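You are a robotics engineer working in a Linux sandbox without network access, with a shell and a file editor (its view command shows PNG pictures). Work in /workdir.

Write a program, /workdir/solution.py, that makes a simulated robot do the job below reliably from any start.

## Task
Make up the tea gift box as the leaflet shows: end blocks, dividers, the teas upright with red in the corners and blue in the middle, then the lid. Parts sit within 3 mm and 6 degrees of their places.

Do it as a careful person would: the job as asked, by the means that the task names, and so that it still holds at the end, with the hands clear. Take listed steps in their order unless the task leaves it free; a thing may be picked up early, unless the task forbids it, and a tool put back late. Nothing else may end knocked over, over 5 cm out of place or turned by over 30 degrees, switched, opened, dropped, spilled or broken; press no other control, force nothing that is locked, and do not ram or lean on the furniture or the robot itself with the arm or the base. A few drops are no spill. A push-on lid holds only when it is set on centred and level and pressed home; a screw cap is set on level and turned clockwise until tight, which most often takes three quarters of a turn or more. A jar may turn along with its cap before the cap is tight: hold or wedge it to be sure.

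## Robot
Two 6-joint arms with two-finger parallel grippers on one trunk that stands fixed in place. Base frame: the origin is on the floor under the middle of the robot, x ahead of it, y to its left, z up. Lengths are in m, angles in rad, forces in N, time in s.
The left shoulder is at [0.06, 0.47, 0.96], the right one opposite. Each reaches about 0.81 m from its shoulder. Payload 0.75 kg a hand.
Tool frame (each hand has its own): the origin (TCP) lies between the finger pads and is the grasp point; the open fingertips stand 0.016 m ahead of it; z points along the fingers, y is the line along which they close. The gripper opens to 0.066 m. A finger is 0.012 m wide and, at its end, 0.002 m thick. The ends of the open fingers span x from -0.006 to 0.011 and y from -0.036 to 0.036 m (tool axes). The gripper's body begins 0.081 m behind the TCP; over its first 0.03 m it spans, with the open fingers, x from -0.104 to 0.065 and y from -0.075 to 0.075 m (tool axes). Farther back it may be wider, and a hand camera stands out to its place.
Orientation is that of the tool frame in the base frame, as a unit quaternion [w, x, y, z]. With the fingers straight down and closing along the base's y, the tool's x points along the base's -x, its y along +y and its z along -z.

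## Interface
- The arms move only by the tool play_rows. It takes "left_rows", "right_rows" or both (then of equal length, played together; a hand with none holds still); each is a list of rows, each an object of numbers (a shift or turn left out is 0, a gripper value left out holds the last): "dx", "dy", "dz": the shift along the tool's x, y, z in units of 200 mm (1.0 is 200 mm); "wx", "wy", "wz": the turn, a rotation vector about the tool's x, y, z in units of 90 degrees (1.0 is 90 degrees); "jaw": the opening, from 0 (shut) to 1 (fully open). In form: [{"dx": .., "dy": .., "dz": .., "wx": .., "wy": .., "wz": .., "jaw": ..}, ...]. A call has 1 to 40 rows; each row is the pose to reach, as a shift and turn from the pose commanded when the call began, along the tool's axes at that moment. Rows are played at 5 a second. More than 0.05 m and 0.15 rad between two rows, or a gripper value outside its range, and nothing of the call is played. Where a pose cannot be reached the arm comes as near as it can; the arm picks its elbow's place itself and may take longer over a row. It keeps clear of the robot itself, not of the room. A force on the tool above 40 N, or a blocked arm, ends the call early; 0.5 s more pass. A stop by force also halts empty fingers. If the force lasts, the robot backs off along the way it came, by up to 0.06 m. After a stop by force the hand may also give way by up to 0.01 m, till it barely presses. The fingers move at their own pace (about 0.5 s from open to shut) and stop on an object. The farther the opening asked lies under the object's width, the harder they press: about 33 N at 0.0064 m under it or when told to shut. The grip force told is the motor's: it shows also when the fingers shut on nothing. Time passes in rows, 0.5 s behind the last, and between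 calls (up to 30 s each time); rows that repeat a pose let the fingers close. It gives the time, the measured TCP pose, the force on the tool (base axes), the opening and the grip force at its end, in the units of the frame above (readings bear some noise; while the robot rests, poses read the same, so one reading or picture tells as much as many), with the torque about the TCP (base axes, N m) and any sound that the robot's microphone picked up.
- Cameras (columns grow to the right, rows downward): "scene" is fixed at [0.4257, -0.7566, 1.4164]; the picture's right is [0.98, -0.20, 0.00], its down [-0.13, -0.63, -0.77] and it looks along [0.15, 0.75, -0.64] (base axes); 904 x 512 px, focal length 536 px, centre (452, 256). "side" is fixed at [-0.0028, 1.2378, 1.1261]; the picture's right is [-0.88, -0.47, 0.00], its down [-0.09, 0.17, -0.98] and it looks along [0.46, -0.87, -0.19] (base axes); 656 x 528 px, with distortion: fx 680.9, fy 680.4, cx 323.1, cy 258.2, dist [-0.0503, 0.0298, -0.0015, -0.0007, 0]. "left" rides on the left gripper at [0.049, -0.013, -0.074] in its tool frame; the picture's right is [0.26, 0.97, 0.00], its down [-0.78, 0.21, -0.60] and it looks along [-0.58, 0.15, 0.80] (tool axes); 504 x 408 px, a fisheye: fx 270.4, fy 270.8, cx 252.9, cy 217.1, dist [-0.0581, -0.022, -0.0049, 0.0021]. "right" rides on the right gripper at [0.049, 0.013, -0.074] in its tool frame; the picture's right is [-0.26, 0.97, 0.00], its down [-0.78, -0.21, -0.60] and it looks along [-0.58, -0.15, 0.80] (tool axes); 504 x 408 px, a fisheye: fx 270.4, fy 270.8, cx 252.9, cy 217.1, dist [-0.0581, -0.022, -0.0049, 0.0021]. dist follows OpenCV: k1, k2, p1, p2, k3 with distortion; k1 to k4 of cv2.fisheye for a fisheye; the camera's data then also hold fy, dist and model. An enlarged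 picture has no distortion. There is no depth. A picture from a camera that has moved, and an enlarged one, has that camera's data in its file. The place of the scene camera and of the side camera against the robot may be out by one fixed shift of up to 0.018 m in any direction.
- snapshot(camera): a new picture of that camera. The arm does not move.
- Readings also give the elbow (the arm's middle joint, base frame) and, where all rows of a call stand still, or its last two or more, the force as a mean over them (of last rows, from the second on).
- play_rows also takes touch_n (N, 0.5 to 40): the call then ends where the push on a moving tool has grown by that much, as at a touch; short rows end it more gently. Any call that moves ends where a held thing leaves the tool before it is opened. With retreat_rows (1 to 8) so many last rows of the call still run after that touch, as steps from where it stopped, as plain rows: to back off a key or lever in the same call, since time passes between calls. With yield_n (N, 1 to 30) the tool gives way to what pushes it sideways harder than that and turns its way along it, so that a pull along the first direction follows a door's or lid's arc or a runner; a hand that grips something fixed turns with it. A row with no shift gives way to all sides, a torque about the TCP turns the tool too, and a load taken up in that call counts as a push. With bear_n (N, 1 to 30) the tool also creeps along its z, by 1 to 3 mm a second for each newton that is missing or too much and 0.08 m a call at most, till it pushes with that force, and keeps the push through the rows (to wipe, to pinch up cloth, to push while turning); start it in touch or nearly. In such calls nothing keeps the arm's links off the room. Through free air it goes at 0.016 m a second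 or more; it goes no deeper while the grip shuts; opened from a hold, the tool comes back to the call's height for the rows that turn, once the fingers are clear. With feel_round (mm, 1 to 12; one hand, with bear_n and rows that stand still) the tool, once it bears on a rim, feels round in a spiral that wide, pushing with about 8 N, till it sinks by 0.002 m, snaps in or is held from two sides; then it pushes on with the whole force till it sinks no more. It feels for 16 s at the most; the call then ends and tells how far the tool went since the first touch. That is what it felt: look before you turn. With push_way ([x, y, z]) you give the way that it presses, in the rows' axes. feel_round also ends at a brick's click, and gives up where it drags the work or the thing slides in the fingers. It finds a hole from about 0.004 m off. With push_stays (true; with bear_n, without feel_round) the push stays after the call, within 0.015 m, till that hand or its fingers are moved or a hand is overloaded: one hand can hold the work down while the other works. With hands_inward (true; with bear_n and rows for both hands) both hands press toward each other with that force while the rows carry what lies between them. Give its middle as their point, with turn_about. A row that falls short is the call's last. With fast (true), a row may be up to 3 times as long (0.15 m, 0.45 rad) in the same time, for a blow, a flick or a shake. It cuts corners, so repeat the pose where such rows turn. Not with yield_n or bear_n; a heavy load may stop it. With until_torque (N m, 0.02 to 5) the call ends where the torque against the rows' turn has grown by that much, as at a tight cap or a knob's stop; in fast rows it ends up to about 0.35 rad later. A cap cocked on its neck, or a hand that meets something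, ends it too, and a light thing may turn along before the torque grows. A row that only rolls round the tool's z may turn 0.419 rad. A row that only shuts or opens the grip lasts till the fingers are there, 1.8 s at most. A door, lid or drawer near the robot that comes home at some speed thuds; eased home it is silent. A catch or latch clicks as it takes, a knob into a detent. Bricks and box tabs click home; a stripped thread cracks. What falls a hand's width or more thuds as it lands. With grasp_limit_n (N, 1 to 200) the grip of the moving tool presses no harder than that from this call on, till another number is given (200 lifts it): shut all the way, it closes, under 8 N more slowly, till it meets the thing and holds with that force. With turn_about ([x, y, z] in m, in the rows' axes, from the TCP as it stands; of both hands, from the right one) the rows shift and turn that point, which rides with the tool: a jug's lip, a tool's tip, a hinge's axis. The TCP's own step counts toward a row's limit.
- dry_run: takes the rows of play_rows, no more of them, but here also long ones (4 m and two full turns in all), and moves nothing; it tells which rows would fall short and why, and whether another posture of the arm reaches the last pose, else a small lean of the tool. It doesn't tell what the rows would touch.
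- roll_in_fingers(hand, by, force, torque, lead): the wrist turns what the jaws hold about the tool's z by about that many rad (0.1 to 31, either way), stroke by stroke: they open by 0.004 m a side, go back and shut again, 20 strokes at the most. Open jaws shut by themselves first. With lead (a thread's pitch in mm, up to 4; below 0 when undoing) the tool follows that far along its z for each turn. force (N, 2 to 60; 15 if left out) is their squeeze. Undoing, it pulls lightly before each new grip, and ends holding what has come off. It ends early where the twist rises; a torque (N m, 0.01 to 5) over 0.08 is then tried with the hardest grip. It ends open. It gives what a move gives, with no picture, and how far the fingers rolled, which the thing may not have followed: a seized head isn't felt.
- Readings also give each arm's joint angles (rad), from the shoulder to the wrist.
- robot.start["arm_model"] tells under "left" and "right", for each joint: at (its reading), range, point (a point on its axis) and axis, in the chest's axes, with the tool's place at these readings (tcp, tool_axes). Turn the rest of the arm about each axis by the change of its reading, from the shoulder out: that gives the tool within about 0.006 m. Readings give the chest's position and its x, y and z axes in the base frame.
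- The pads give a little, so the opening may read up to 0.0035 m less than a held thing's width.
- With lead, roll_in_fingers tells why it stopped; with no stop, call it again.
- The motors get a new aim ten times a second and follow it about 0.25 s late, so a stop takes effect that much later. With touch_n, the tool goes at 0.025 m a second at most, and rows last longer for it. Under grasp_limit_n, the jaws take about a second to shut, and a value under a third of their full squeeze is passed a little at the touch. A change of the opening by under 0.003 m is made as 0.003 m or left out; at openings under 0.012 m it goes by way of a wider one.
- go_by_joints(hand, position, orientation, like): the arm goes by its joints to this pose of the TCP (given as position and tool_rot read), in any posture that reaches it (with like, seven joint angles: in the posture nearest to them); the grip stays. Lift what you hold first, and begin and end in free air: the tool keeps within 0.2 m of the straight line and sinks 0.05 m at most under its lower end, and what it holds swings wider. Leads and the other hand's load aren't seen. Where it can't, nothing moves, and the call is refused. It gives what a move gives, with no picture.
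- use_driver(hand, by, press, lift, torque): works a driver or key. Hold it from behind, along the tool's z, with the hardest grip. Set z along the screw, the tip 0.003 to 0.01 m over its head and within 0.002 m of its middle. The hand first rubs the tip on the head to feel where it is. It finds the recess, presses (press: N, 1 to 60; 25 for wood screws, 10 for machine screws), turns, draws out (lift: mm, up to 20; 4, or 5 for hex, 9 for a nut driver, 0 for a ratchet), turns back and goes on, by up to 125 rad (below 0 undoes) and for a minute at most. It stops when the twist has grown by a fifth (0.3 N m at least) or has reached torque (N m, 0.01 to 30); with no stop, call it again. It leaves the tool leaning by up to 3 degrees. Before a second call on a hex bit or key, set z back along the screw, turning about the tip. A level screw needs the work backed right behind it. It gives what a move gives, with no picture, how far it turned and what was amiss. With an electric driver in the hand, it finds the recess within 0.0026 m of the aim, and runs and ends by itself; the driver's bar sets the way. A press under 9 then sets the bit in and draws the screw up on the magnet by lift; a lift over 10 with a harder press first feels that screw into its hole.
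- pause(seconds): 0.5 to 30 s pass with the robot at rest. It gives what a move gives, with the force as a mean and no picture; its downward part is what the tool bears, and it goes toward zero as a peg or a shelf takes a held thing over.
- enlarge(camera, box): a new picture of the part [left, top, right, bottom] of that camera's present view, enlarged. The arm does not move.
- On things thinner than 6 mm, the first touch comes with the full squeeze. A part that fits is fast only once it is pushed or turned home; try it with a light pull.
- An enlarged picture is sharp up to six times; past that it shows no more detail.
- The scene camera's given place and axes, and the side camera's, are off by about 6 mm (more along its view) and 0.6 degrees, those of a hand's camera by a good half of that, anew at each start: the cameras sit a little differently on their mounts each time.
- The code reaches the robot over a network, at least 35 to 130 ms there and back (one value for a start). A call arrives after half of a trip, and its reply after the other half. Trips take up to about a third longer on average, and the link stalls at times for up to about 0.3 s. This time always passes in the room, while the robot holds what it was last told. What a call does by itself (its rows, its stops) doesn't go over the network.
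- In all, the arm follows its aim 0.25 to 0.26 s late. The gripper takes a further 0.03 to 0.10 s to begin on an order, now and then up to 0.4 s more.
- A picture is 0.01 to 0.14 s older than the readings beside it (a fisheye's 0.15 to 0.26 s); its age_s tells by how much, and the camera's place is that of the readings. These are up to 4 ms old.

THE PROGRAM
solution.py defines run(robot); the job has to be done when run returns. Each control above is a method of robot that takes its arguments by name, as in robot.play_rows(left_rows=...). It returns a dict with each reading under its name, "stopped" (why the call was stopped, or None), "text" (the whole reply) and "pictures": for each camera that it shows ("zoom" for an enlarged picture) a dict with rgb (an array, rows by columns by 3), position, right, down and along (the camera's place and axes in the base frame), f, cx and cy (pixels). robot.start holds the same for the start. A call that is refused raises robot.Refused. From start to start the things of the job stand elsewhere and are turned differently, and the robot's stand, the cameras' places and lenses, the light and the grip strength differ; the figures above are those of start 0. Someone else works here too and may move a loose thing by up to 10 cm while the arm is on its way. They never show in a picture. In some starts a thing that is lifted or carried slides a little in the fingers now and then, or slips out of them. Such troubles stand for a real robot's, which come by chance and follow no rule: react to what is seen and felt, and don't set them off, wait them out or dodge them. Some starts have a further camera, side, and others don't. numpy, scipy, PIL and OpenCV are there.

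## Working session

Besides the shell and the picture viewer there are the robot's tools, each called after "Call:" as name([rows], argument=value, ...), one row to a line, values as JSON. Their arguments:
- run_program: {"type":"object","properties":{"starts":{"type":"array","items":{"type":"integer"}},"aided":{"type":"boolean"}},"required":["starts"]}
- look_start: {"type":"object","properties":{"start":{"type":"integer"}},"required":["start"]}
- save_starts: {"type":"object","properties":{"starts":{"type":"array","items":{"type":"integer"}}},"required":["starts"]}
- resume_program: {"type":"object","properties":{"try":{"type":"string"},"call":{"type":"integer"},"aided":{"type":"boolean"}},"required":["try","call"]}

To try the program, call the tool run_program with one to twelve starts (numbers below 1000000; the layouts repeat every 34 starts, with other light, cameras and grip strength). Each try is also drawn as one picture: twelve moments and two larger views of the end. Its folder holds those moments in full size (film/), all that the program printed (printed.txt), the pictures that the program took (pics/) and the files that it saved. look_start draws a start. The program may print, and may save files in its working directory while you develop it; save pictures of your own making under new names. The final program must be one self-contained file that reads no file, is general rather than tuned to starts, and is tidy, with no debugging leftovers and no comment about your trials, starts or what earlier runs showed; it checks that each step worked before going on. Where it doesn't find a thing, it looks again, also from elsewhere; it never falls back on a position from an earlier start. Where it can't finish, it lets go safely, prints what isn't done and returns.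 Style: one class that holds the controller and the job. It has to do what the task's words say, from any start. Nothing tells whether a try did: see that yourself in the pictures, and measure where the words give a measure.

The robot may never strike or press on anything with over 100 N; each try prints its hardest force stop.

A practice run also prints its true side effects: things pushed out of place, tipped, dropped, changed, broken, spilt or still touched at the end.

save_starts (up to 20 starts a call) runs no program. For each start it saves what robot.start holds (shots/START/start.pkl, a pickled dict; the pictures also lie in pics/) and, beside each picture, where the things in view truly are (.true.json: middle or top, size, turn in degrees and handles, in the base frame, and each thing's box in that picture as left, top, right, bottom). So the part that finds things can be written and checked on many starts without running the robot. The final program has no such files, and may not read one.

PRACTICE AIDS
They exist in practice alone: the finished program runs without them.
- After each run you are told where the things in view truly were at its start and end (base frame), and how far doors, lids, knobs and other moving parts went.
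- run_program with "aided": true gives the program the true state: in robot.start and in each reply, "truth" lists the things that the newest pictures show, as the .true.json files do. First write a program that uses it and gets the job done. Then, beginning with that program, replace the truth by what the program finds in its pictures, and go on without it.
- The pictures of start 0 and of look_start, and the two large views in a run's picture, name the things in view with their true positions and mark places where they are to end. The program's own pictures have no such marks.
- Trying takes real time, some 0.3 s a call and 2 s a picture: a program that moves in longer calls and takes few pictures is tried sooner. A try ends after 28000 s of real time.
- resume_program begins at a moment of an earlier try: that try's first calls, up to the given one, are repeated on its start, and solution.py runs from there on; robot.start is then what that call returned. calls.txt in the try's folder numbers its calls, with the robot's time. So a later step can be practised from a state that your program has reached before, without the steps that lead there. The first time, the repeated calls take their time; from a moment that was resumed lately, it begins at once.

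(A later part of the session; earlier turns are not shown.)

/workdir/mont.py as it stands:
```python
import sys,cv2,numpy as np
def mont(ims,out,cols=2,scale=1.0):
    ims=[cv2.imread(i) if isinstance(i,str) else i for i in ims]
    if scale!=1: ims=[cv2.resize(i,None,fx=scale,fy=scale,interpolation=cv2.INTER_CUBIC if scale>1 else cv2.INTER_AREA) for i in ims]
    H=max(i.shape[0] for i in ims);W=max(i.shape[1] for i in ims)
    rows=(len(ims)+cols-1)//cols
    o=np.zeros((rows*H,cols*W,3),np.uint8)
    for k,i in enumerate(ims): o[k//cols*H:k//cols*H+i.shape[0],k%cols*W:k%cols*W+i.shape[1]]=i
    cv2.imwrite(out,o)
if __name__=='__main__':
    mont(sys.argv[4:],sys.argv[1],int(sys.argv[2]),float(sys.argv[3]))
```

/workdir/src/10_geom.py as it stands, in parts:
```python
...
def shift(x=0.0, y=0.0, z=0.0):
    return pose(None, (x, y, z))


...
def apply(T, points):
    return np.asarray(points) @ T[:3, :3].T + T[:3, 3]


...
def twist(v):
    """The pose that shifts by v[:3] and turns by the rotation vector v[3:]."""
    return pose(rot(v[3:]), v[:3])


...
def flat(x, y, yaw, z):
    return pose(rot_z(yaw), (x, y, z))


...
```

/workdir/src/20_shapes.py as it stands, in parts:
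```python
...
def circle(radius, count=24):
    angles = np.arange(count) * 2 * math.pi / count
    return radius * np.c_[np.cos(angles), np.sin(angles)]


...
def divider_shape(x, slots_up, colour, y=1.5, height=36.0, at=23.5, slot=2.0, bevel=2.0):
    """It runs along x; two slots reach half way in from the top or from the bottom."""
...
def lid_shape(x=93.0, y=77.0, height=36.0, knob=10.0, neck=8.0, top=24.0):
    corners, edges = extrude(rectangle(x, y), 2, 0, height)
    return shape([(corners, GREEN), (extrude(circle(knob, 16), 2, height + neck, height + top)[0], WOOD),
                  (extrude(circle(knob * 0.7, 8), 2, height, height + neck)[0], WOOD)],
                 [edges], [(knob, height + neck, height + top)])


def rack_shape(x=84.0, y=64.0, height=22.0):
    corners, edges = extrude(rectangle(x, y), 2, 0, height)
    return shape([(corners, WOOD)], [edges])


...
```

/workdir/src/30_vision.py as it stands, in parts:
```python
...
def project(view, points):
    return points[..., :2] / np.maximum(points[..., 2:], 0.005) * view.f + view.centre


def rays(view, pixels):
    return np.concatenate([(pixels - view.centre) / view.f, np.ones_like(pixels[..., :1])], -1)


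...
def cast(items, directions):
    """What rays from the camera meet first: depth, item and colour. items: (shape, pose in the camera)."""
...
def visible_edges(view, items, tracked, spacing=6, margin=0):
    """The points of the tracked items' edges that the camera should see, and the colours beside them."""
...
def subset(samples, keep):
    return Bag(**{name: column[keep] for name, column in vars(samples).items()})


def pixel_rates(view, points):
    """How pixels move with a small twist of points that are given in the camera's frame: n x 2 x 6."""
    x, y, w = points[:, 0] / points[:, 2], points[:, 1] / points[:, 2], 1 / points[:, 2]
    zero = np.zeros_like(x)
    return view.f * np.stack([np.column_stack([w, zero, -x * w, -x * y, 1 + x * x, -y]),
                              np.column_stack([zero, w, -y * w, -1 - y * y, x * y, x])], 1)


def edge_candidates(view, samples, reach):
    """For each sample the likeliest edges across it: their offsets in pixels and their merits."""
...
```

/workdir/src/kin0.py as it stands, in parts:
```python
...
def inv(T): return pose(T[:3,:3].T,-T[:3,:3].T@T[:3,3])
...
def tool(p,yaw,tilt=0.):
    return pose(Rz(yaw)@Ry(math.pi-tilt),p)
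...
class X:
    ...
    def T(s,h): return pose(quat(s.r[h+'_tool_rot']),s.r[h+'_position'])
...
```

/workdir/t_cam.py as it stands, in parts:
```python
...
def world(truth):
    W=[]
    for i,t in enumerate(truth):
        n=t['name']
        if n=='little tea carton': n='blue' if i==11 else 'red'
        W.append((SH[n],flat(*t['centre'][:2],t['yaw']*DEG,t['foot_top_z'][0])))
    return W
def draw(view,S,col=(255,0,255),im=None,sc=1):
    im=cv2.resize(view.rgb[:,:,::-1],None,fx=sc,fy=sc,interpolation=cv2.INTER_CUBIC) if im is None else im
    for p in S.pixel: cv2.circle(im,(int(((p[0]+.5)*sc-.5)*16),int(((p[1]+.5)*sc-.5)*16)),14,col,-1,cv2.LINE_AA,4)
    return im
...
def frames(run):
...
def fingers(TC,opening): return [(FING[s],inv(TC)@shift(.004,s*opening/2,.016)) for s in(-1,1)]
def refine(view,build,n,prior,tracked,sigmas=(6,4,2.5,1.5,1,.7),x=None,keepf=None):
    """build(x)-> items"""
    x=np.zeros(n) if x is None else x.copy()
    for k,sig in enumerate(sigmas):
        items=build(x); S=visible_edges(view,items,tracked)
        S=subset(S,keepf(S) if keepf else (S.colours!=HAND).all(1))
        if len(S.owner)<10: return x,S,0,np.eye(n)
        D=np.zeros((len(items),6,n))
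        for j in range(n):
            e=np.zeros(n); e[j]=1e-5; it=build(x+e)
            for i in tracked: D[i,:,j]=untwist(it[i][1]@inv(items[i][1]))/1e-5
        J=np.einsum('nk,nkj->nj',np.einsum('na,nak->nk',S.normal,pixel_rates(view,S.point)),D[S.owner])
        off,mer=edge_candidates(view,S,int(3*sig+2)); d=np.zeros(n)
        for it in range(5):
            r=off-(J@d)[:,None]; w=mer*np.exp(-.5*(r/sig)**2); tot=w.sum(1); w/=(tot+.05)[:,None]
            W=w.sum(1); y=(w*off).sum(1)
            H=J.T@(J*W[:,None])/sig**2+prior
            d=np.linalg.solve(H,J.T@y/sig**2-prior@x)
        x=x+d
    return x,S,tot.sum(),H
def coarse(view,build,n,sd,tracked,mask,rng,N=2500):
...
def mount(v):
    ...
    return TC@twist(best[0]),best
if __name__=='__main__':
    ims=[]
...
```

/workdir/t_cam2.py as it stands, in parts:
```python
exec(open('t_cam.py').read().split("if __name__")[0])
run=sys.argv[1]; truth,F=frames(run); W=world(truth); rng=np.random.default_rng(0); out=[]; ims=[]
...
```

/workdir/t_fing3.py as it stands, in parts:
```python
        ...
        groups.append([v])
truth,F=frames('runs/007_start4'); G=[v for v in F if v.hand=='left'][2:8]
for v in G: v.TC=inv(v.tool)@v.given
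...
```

View /workdir/start0/pics/000_scene.png

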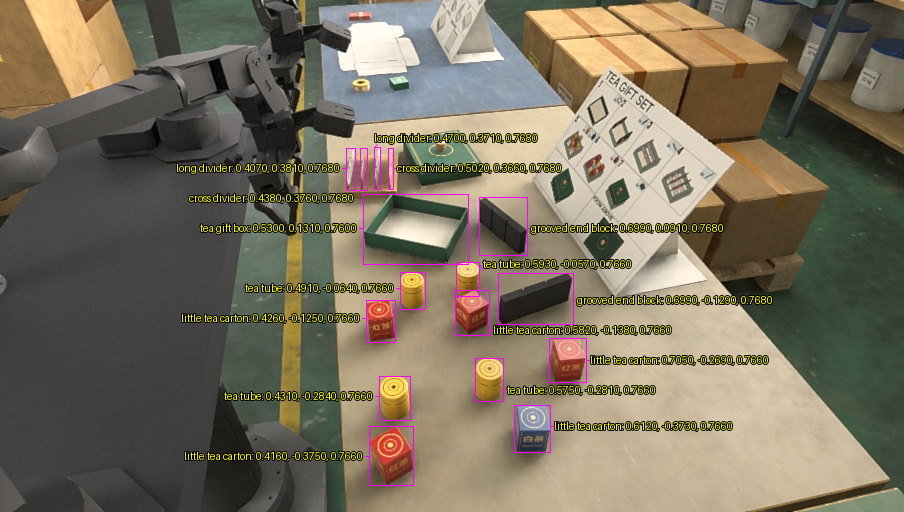

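```bash
cd /workdir; export OMP_NUM_THREADS=1 OPENBLAS_NUM_THREADS=1; cat > t_a.py <<'E'
exec(open('t_cam.py').read().split("if __name__")[0])
truth,F=frames('runs/007_start4')
for i,v in enumerate(F): print(i,v.hand,v.tag,v.rgb.shape,round(v.f))
for t in truth: print(t)
ims=[]
for i,v in enumerate(F):
    im=v.rgb[:,:,::-1].copy(); im=cv2.resize(im,(300,300)); cv2.putText(im,str(i),(5,25),0,.9,(0,0,255),2); ims.append(im)
mont(ims,'v/a.png',6,1)
E
python3 t_a.py
```

```text
0 side None (527, 656, 3) 3489
1 side None (527, 656, 3) 1381
2 side None (527, 656, 3) 3489
3 side None (527, 656, 3) 1381
4 side None (527, 656, 3) 3489
5 side None (527, 656, 3) 1381
6 side None (527, 656, 3) 3489
7 side None (527, 656, 3) 1381
8 left 0 (504, 504, 3) 299
9 left 0.1 (504, 504, 3) 299
10 left 0.25 (504, 504, 3) 299
11 left 0.4 (504, 504, 3) 299
12 left 0.55 (504, 504, 3) 299
13 left 0.7 (504, 504, 3) 299
14 left 0.85 (504, 504, 3) 299
15 left 1 (504, 504, 3) 299
16 left left (504, 504, 3) 299
17 left left (504, 504, 3) 824
18 left left (504, 504, 3) 299
19 left left (504, 504, 3) 824
20 left left (504, 504, 3) 299
21 left left (504, 504, 3) 824
22 left left (504, 504, 3) 299
23 left left (504, 504, 3) 824
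24 left left (504, 504, 3) 299
25 left left (504, 504, 3) 824
26 left left (504, 504, 3) 299
27 left left (504, 504, 3) 824
28 right right (504, 504, 3) 299
29 right right (504, 504, 3) 824
30 right right (504, 504, 3) 299
31 right right (504, 504, 3) 824
32 right right (504, 504, 3) 299
33 right right (504, 504, 3) 824
34 right right (504, 504, 3) 299
35 right right (504, 504, 3) 824
36 right right (504, 504, 3) 299
37 right right (504, 504, 3) 824
38 right right (504, 504, 3) 299
39 right right (504, 504, 3) 824
40 scene None (512, 904, 3) 3964
41 side None (527, 656, 3) 3350
42 scene None (512, 904, 3) 3807
43 side None (527, 656, 3) 4106
44 scene None (512, 904, 3) 3644
45 side None (527, 656, 3) 4298
46 scene None (512, 904, 3) 4490
47 side None (527, 656, 3) 2257
48 scene None (512, 904, 3) 4530
49 side None (527, 656, 3) 2314
{'name': 'tea gift box', 'centre': [0.401, 0.038, 0.76], 'size': [0.177, 0.145, 0.04], 'yaw': 159.0, 'tilt': 0, 'foot_top_z': [0.74, 0.78]}
{'name': 'grooved end block', 'centre': [0.581, -0.11, 0.768], 'size': [0.016, 0.137, 0.056], 'yaw': 85.0, 'tilt': 0, 'foot_top_z': [0.74, 0.796]}
{'name': 'grooved end block', 'centre': [0.572, -0.171, 0.768], 'size': [0.016, 0.137, 0.056], 'yaw': -97.0, 'tilt': 0, 'foot_top_z': [0.74, 0.796]}
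{'name': 'long divider', 'centre': [0.295, 0.313, 0.768], 'size': [0.148, 0.003, 0.036], 'yaw': -91.0, 'tilt': 0, 'foot_top_z': [0.75, 0.786]}
{'name': 'cross divider', 'centre': [0.327, 0.312, 0.768], 'size': [0.137, 0.003, 0.036], 'yaw': -91.0, 'tilt': 0, 'foot_top_z': [0.75, 0.786]}
{'name': 'long divider', 'centre': [0.359, 0.311, 0.768], 'size': [0.148, 0.003, 0.036], 'yaw': -91.0, 'tilt': 0, 'foot_top_z': [0.75, 0.786]}
{'name': 'cross divider', 'centre': [0.391, 0.31, 0.768], 'size': [0.137, 0.003, 0.036], 'yaw': -91.0, 'tilt': 0, 'foot_top_z': [0.75, 0.786]}
{'name': 'little tea carton', 'centre': [0.458, -0.268, 0.766], 'size': [0.041, 0.041, 0.053], 'yaw': -108.0, 'tilt': 0, 'foot_top_z': [0.74, 0.793]}
{'name': 'tea tube', 'centre': [0.458, -0.162, 0.766], 'size': [0.041, 0.041, 0.053], 'yaw': 173.0, 'tilt': 0, 'foot_top_z': [0.74, 0.793]}
{'name': 'little tea carton', 'centre': [0.554, -0.29, 0.766], 'size': [0.041, 0.041, 0.053], 'yaw': 110.0, 'tilt': 0, 'foot_top_z': [0.74, 0.793]}
{'name': 'tea tube', 'centre': [0.398, -0.373, 0.766], 'size': [0.041, 0.041, 0.053], 'yaw': -111.0, 'tilt': 0, 'foot_top_z': [0.74, 0.793]}
{'name': 'little tea carton', 'centre': [0.505, -0.372, 0.766], 'size': [0.041, 0.041, 0.053], 'yaw': 97.0, 'tilt': 0, 'foot_top_z': [0.74, 0.793]}
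{'name': 'tea tube', 'centre': [0.575, -0.383, 0.766], 'size': [0.041, 0.041, 0.053], 'yaw': -93.0, 'tilt': 0, 'foot_top_z': [0.74, 0.793]}
{'name': 'little tea carton', 'centre': [0.372, -0.126, 0.766], 'size': [0.041, 0.041, 0.053], 'yaw': 38.0, 'tilt': 0, 'foot_top_z': [0.74, 0.793]}
{'name': 'tea tube', 'centre': [0.647, -0.336, 0.766], 'size': [0.041, 0.041, 0.053], 'yaw': -80.0, 'tilt': 0, 'foot_top_z': [0.74, 0.793]}
{'name': 'little tea carton', 'centre': [0.336, -0.458, 0.766], 'size': [0.041, 0.041, 0.053], 'yaw': -162.0, 'tilt': 0, 'foot_top_z': [0.74, 0.793]}
```

View /workdir/v/a.png

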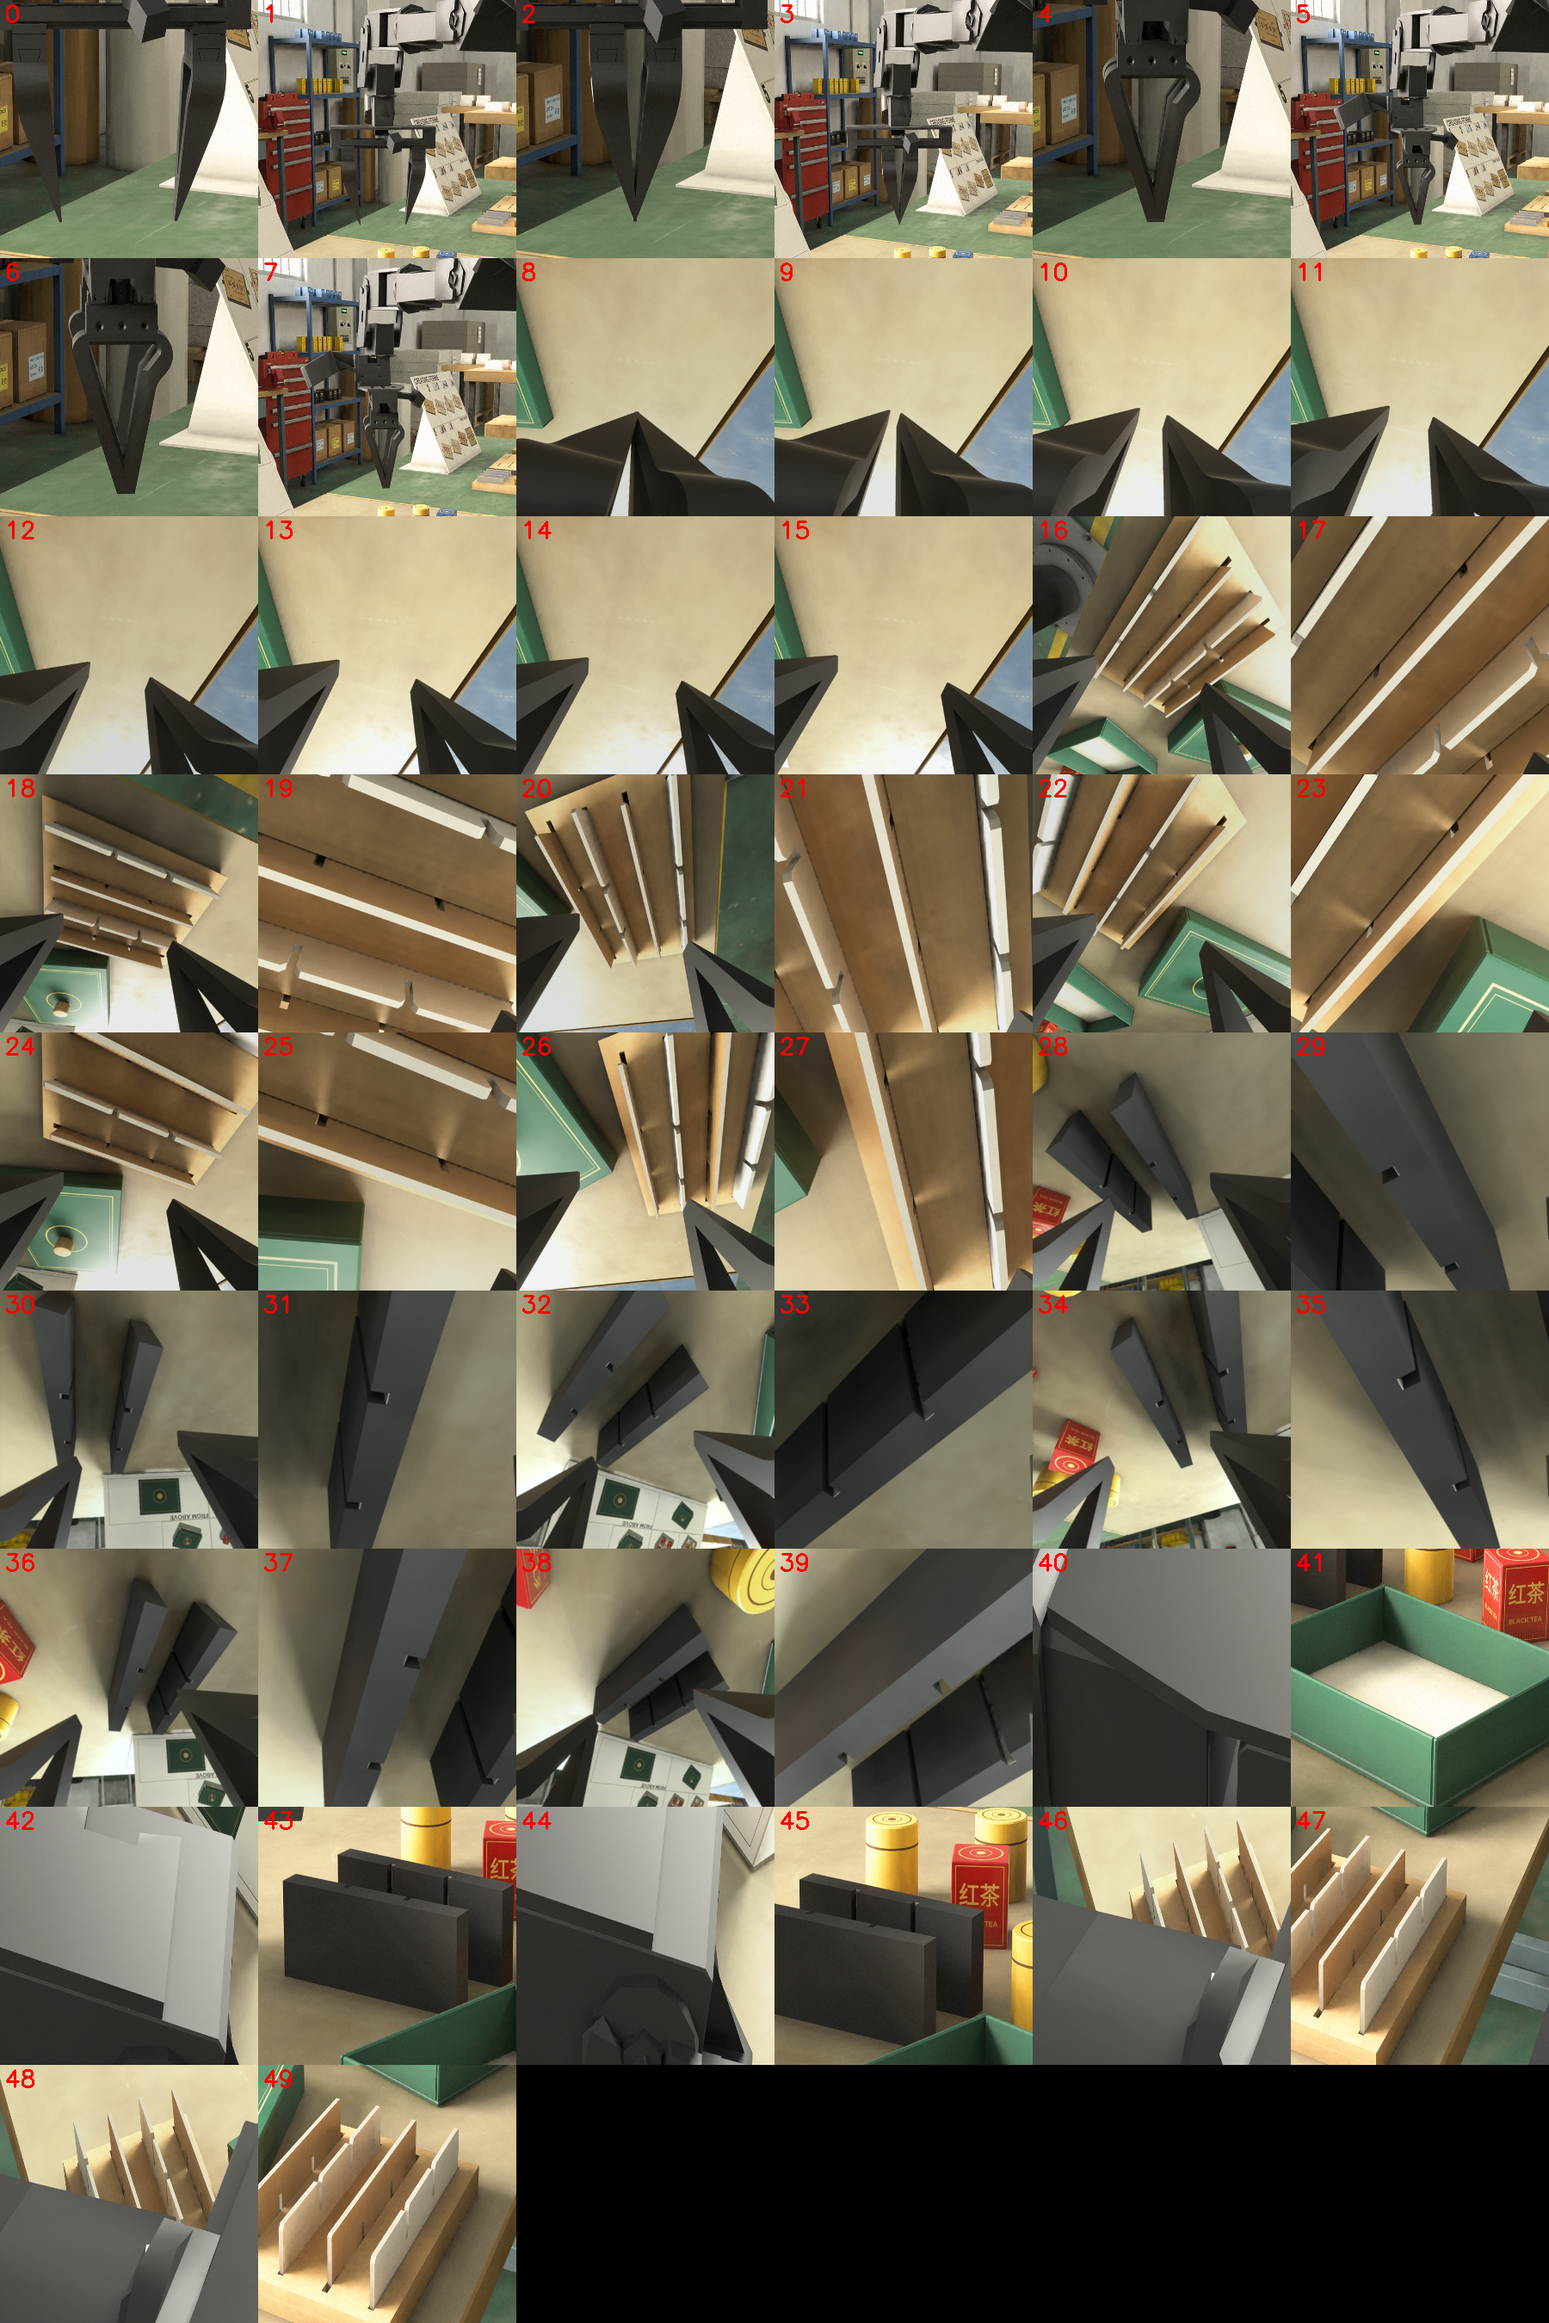

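```bash
cd /workdir; export OMP_NUM_THREADS=1 OPENBLAS_NUM_THREADS=1; cat > t_a.py <<'E'
exec(open('t_cam.py').read().split("if __name__")[0])
truth,F=frames('runs/007_start4')
def crop(i,x,y,w,g=.6):
    im=F[i].rgb[y-w:y+w,x-w:x+w,::-1].astype(np.float32)/255
    if g<1: im=np.clip(im/np.percentile(im,99.5),0,1)**g
    return cv2.resize((im*255).astype(np.uint8),(480,480),interpolation=cv2.INTER_CUBIC)
mont([crop(29,195,280,60),crop(31,235,210,60),crop(37,298,220,60),crop(39,325,270,60),crop(43,365,150,70),crop(33,335,235,60),crop(19,80,360,70,1),crop(17,430,270,70,1),crop(49,470,240,90,1)],'v/a.png',3,1)
E
python3 t_a.py
```

```text
(no output)
```

View /workdir/v/a.png

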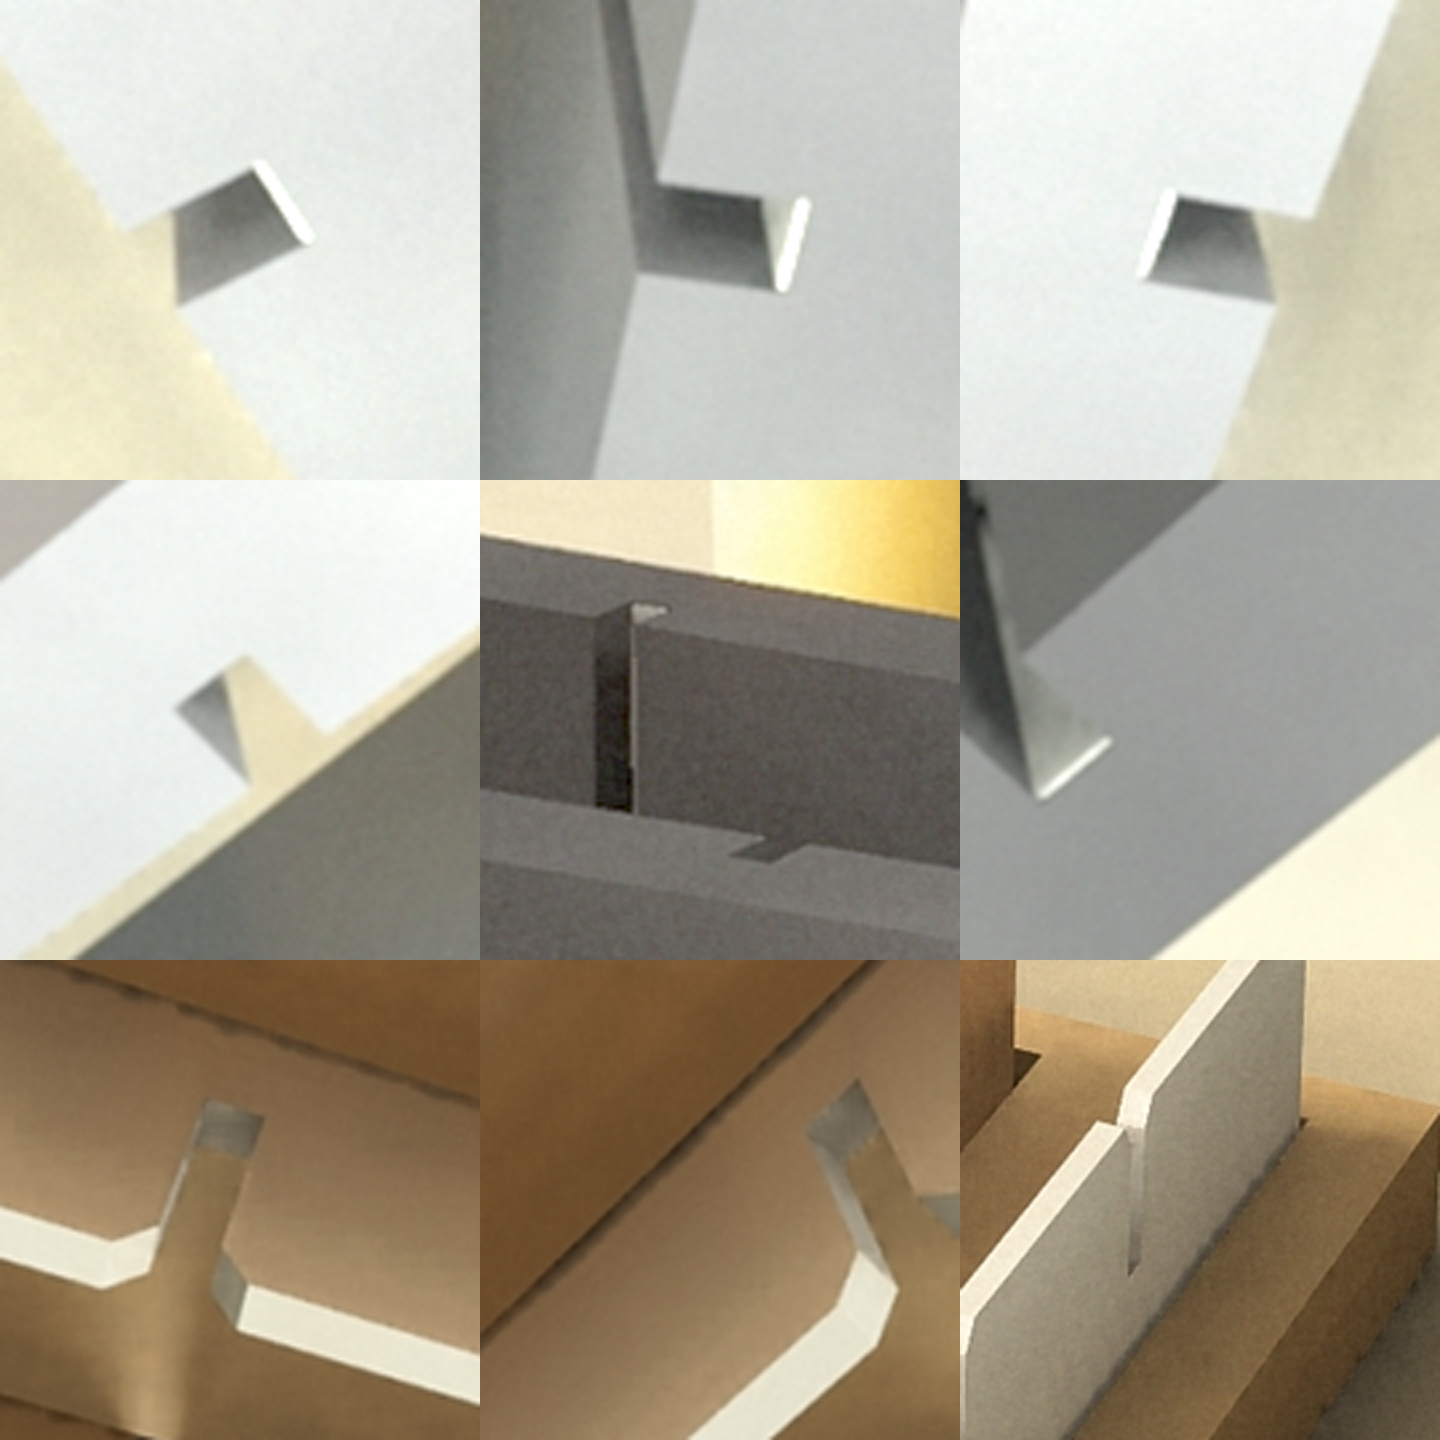

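```bash
cd /workdir; export OMP_NUM_THREADS=1 OPENBLAS_NUM_THREADS=1; cat > t_a.py <<'E'
exec(open('t_cam.py').read().split("if __name__")[0])
truth,F=frames('runs/007_start4')
mont([F[i].rgb[:,:,::-1] for i in (16,18,20,22,24,26)],'v/a.png',3,1)
import glob
print(sorted(glob.glob('runs/003_start0/*'))[:10], len(glob.glob('runs/003_start0/pics/*')))
E
python3 t_a.py
```

```text
['runs/003_start0/calls.txt', 'runs/003_start0/film', 'runs/003_start0/film.png', 'runs/003_start0/pics', 'runs/003_start0/printed.txt', 'runs/003_start0/solution.py'] 24
```

View /workdir/v/a.png

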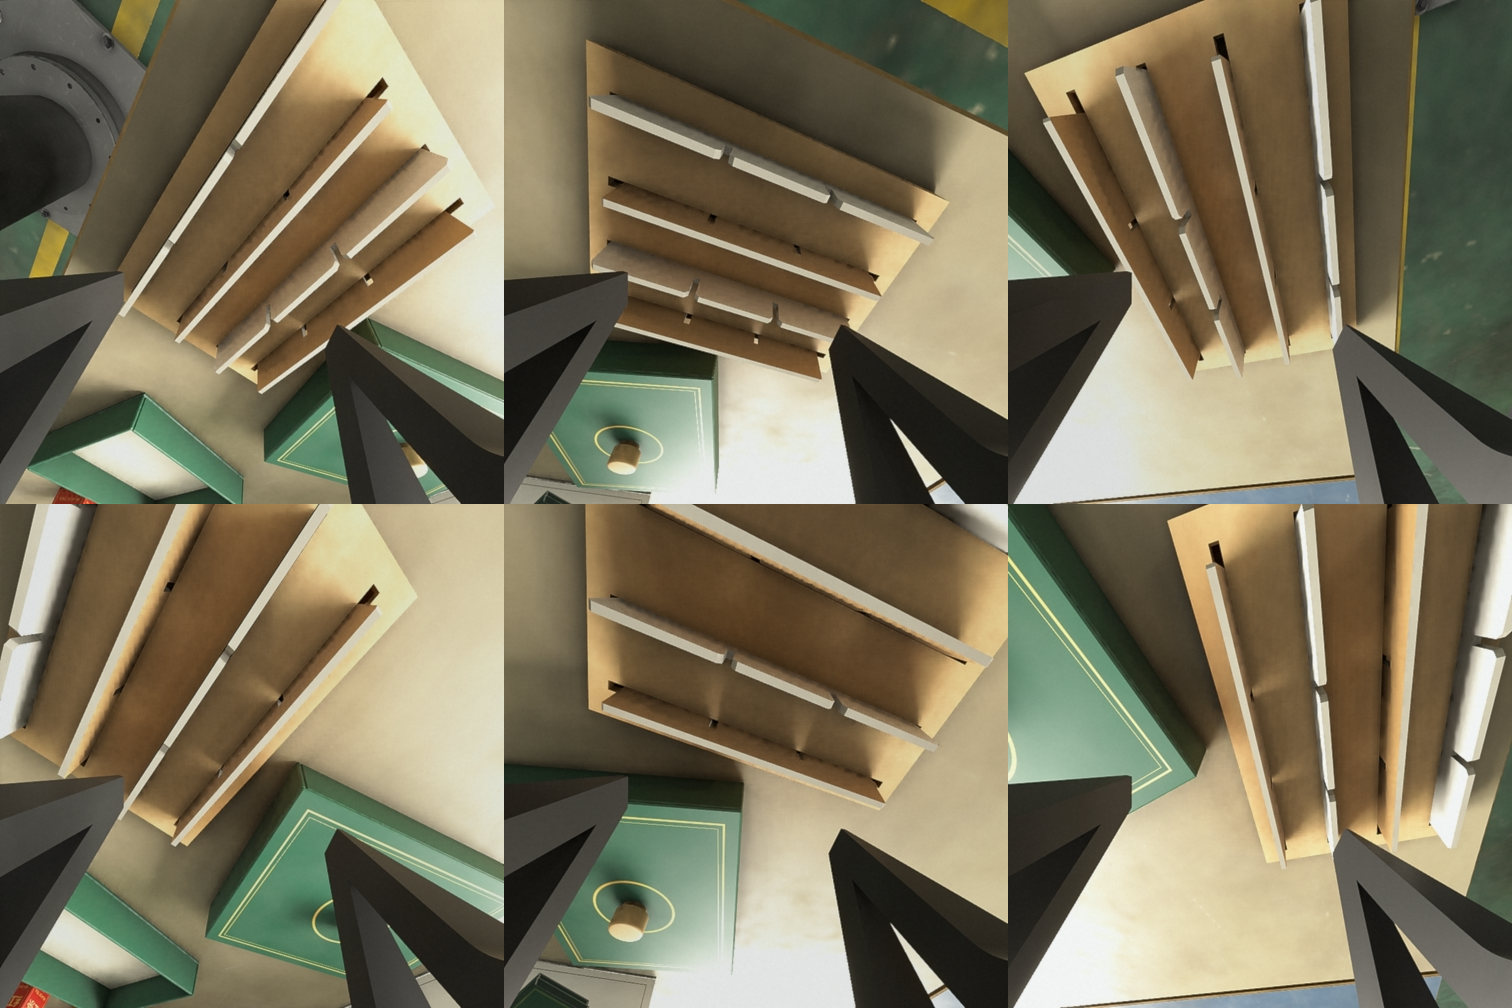

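```bash
cd /workdir; export OMP_NUM_THREADS=1 OPENBLAS_NUM_THREADS=1; cat > t_fit.py <<'E'
exec(open('t_cam.py').read().split("if __name__")[0])
def fit(views,build,p0,sd,sigmas,camsd=(.008,.06)):
    """views: Bags with .C (camera pose in world), .fg (finger items), .grp; build(p)-> list of (shape,T)"""
    names=list(p0); p=np.array([p0[k] for k in names],float); P0=p.copy(); sdv=np.array([sd.get(k,2.) for k in names]); m=len(p)
    G=sorted({v.grp for v in views}); n=m+6*len(G)
    B=lambda p: build(Bag(**dict(zip(names,p))))
    for sig in sigmas:
        H=np.zeros((n,n)); g=np.zeros(n); H[:m,:m]=np.diag(1/sdv**2); g[:m]=-(p-P0)/sdv**2
        for k in range(len(G)): H[m+6*k:m+6*k+6,m+6*k:m+6*k+6]+=np.diag(1/np.repeat(camsd,3)**2)
        W=B(p); WP=[B(p+1e-3*np.eye(m)[j]) for j in range(m)]; tot=0
        for v in views:
            Ci=inv(v.C); it=[(s,Ci@T) for s,T in W]+v.fg
            tr=[i for i in range(len(W)) if it[i][1][2,3]>.0 and len(W[i][0].edges)]
            S=visible_edges(v,it,tr,spacing=4); S=subset(S,(S.colours!=HAND).all(1)&(S.edge%1000<np.array([len(it[o][0].edges) for o in S.owner])))
            v.S=S
            if len(S.owner)<5: continue
            def ends(W):
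                E=np.zeros((len(S.owner),2,3))
                for o in np.unique(S.owner): k=S.owner==o; E[k]=apply(Ci@W[o][1],W[o][0].edges[S.edge[k]%1000])
                return E
            E=ends(W); fr=np.linalg.norm(S.point-E[:,0],axis=1)/np.linalg.norm(E[:,1]-E[:,0],axis=1)
            def px(W): E=ends(W); return (project(v,E[:,0]+(E[:,1]-E[:,0])*fr[:,None])*S.normal).sum(1)
            J=np.zeros((len(S.owner),n)); b=px(W)
            for j in range(m): J[:,j]=(px(WP[j])-b)/1e-3
            k=m+6*G.index(v.grp); J[:,k:k+6]=-np.einsum('na,nak->nk',S.normal,pixel_rates(v,S.point))
            s=sig*max(1,v.f/500); off,mer=edge_candidates(v,S,int(3*s+2)); w=mer*np.exp(-.5*(off/s)**2); tot+=w.sum(); v.q=w.sum()/len(w); w/=(w.sum(1)+.05)[:,None]
            H+=J.T@(J*w.sum(1)[:,None])/s**2; g+=J.T@(w*off).sum(1)/s**2
        d=np.linalg.solve(H,g); p+=d[:m]
        for v in views: k=m+6*G.index(v.grp); v.C=v.C@twist(d[k:k+6])
    e=np.sqrt(np.diag(np.linalg.inv(H)))
    print(' '.join('%s=%.2f(%.2f)'%(k,a,b) for k,a,b in zip(names,p,e)),'q',np.round([v.q for v in views],2))
    return dict(zip(names,p))
def ringed(form):
    E=[form.edges]
    for r,lo,hi in form.drums:
        for z in(lo,hi): c=np.c_[circle(r,16),np.full(16,z)]; t=np.c_[-c[:,1],c[:,0],np.zeros(16)]*.15; E.append(np.stack([c-t,c+t],1))
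    form.edges=np.concatenate(E); form.drums=np.zeros((0,3)); return form
def lock(v,W,TC,rng,tries=3):
    fg=fingers(TC,v.open); uu=np.dstack(np.meshgrid(np.arange(0,504,2),np.arange(0,504,2))).reshape(-1,2).astype(float)
    mask=cv2.erode(cv2.resize((cast(fg,rays(v,uu))[1]<0).reshape(252,252).astype(np.float32),(504,504)),np.ones((7,7)))
    piv=shift(0,0,-.08)
    def build(x):
        C=inv(v.tool@piv@twist(x)@inv(piv)@TC); return [(s,C@T) for s,T in W]+fg
    tr=[i for i,(s,T) in enumerate(build(np.zeros(6))[:len(W)]) if T[2,3]>.02 and np.linalg.norm(T[:3,3])<.45]
    sd=np.array([.008]*3+[3.5*DEG]*3); best=None
    for k in range(tries):
        x=coarse(v,build,6,sd,tr,mask,rng); r=refine(v,build,6,np.diag(1/sd**2),tr,x=x,sigmas=(4,3,2,1.3,1))
        if best is None or r[2]>best[2]: best=r
    v.C=v.tool@piv@twist(best[0])@inv(piv)@TC; v.fg=fg; v.S=best[1]; return best[2]/len(v.S.owner)
E
cat > t_a.py <<'E'
exec(open('t_fit.py').read())
truth,F=frames('runs/007_start4'); W=world(truth)
TC,_=mount(F[15])
# hand picked top ends of the dividers: (divider, end sign, pixel)
picks={16:[(0,-1,None),(0,1,(124,315)),(1,-1,(385,104)),(1,1,(179,341)),(2,-1,(447,163)),(2,1,(219,372)),(3,-1,(472,229)),(3,1,(261,392))],
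18:[(0,1,(88,102)),(0,-1,(428,239)),(1,1,(101,202)),(1,-1,(375,298)),(3,-1,(316,377)),(2,1,(90,264))],
20:[(3,1,(41,121)),(3,-1,(186,378)),(2,1,(113,72)),(2,-1,(234,375)),(1,1,(209,60)),(1,-1,(279,364))],
22:[(3,-1,(377,106)),(3,1,(176,340)),(2,1,(124,314)),(1,1,(64,272))],
24:[(2,1,(88,101)),(2,-1,(431,243)),(3,1,(101,202)),(3,-1,(379,302)),(1,-1,(486,156))],
26:[(3,1,(205,63)),(3,-1,(277,362)),(2,1,(292,8)),(1,-1,(387,347)),(0,-1,(444,343))]}
from scipy.optimize import least_squares
V=[]
for i,pk in picks.items():
    v=F[i]; best=None
    for sg in(1,-1):
        P=np.array([apply(W[3+d][1],(sg*e*((74 if d%2==0 else 68.5)-1.5)*MM,0,.036)) for d,e,p in pk if p]); U=np.array([p for d,e,p in pk if p])
        r=least_squares(lambda x:np.r_[(project(v,apply(inv(v.tool@TC@twist(x)),P))-U).ravel(),x[:3]/.01,x[3:]/.06],np.zeros(6))
        if best is None or r.cost<best.cost: best=r
    print(i,best.cost,best.x/[MM,MM,MM,DEG,DEG,DEG]); v.C=v.tool@TC@twist(best.x); v.fg=fingers(TC,.066); v.grp=i; z=F[i+1]; z.C=v.C.copy(); z.fg=v.fg; z.grp=i; V+=[v,z]
def plane(i,px,z):
    v=F[i]; d=v.C[:3,:3]@rays(v,np.array(px,float)); return (v.C[:3,3]+d*(z-v.C[2,3])/d[2])*1e3
def tri(*obs):
    A=np.zeros((3,3)); b=np.zeros(3)
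    for i,px in obs:
        v=F[i]; d=v.C[:3,:3]@rays(v,np.array(px,float)); d/=np.linalg.norm(d); M=np.eye(3)-np.outer(d,d); A+=M; b+=M@v.C[:3,3]
    return np.linalg.solve(A,b)*1e3
print('rack corner',tri((20,(17,74)),(26,(160,17))),tri((22,(417,93)),(24,(381,299)),(16,(497,212))),plane(18,(82,41),.764),plane(18,(444,201),.764))
print('lid',tri((22,(305,285)),(24,(238,306)),(26,(186,274))),tri((22,(301,259)),(24,(240,279)),(26,(197,240))),plane(22,(207,430),.77),'knob',tri((18,(120,466)),(24,(123,426))))
pickle.dump((V,TC),open('v/rackviews.pkl','wb'))
E
python3 t_a.py
```

```text
16 6.376457212635542 [-1.64  2.77 -0.58  1.48  1.34 -1.87]
18 6.699679273069637 [-0.05  0.93  0.02 -0.23  1.68 -2.09]
20 11.155474642193262 [-1.62  1.38  2.01 -0.74  1.24 -2.42]
22 5.079854543200895 [-2.23 -2.1  -1.16 -0.49  1.05 -1.91]
24 6.5014331646282315 [-0.4   3.75  1.38  1.32  1.8  -2.39]
26 10.758947451996628 [-0.59 16.35  2.91  4.26  1.74 -2.53]
rack corner [403.79 224.06 761.91] [401.78 389.95 769.99] [279.4  229.91 764.  ] [283.09 393.47 764.  ]
lid [424.79 313.06 778.97] [427.6  310.45 736.95] [465.78 154.46 770.  ] knob [507.04 266.51 812.09]
```

```bash
cd /workdir; export OMP_NUM_THREADS=1 OPENBLAS_NUM_THREADS=1; cat > t_a.py <<'E'
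exec(open('t_fit.py').read())
truth,F=frames('runs/007_start4'); W=world(truth); V,TC=pickle.load(open('v/rackviews.pkl','rb'))
def build(p):
    R=flat(.343,.3115,-91*DEG,.74); out=[]
    for k in range(4):
        T=R@flat(getattr(p,'dx%d'%k)*MM,((k-1.5)*32+getattr(p,'dy%d'%k))*MM,getattr(p,'da%d'%k)*DEG,.01)
        out.append((divider_shape(74 if k%2==0 else p.cl,k%2==0,WHITE if k%2==0 else WOOD,y=p.t,at=p.at,slot=p.slot,bevel=p.bev),T))
    out.append((rack_shape(p.rx,p.ry,p.rh),R@flat(p.ox*MM,p.oy*MM,p.oa*DEG,0)))
    out.append((ringed(lid_shape(p.lx,p.ly,p.lh,p.knob,1,p.top)),flat(p.x*MM,p.y*MM,p.a*DEG,.74)))
    out.append(W[0])
    return out
p=dict(cl=68.5,t=1.5,at=23.5,slot=2,bev=2,rx=83,ry=62,rh=24,ox=0,oy=0,oa=0,lx=93,ly=77,lh=36,knob=10,top=22,x=535,y=255,a=14)
sd=dict(x=10,y=10,a=5,lh=5,top=5,lx=1,ly=1,cl=.3)
for k in range(4): p.update({'dx%d'%k:0,'dy%d'%k:0,'da%d'%k:0}); sd.update({'dx%d'%k:.3,'dy%d'%k:.1,'da%d'%k:.1})
p=fit(V,build,p,sd,(6,5,4,4,3,3,2,2,1.5,1,1,.7))
mont([draw(v,v.S) for v in V[::2]],'v/a.png',3,1)
pickle.dump((V,TC,p),open('v/rackviews2.pkl','wb'))
E
python3 t_a.py
```

```text
cl=68.62(0.04) t=1.56(0.00) at=23.49(0.01) slot=1.74(0.01) bev=2.11(0.02) rx=85.15(0.05) ry=62.67(0.03) rh=17.92(0.08) ox=0.04(0.11) oy=0.08(0.05) oa=-0.11(0.02) lx=92.51(0.15) ly=75.93(0.07) lh=36.14(0.05) knob=10.94(0.12) top=21.69(0.14) x=533.62(0.19) y=261.67(0.11) a=13.92(0.03) dx0=0.03(0.12) dy0=-0.08(0.05) da0=-0.11(0.02) dx1=0.03(0.11) dy1=-0.02(0.05) da1=-0.09(0.02) dx2=0.15(0.11) dy2=0.00(0.05) da2=-0.10(0.02) dx3=0.18(0.10) dy3=0.06(0.05) da3=-0.10(0.02) q [0.5  0.48 0.43 0.48 0.42 0.47 0.5  0.46 0.41 0.39 0.44 0.45]
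```

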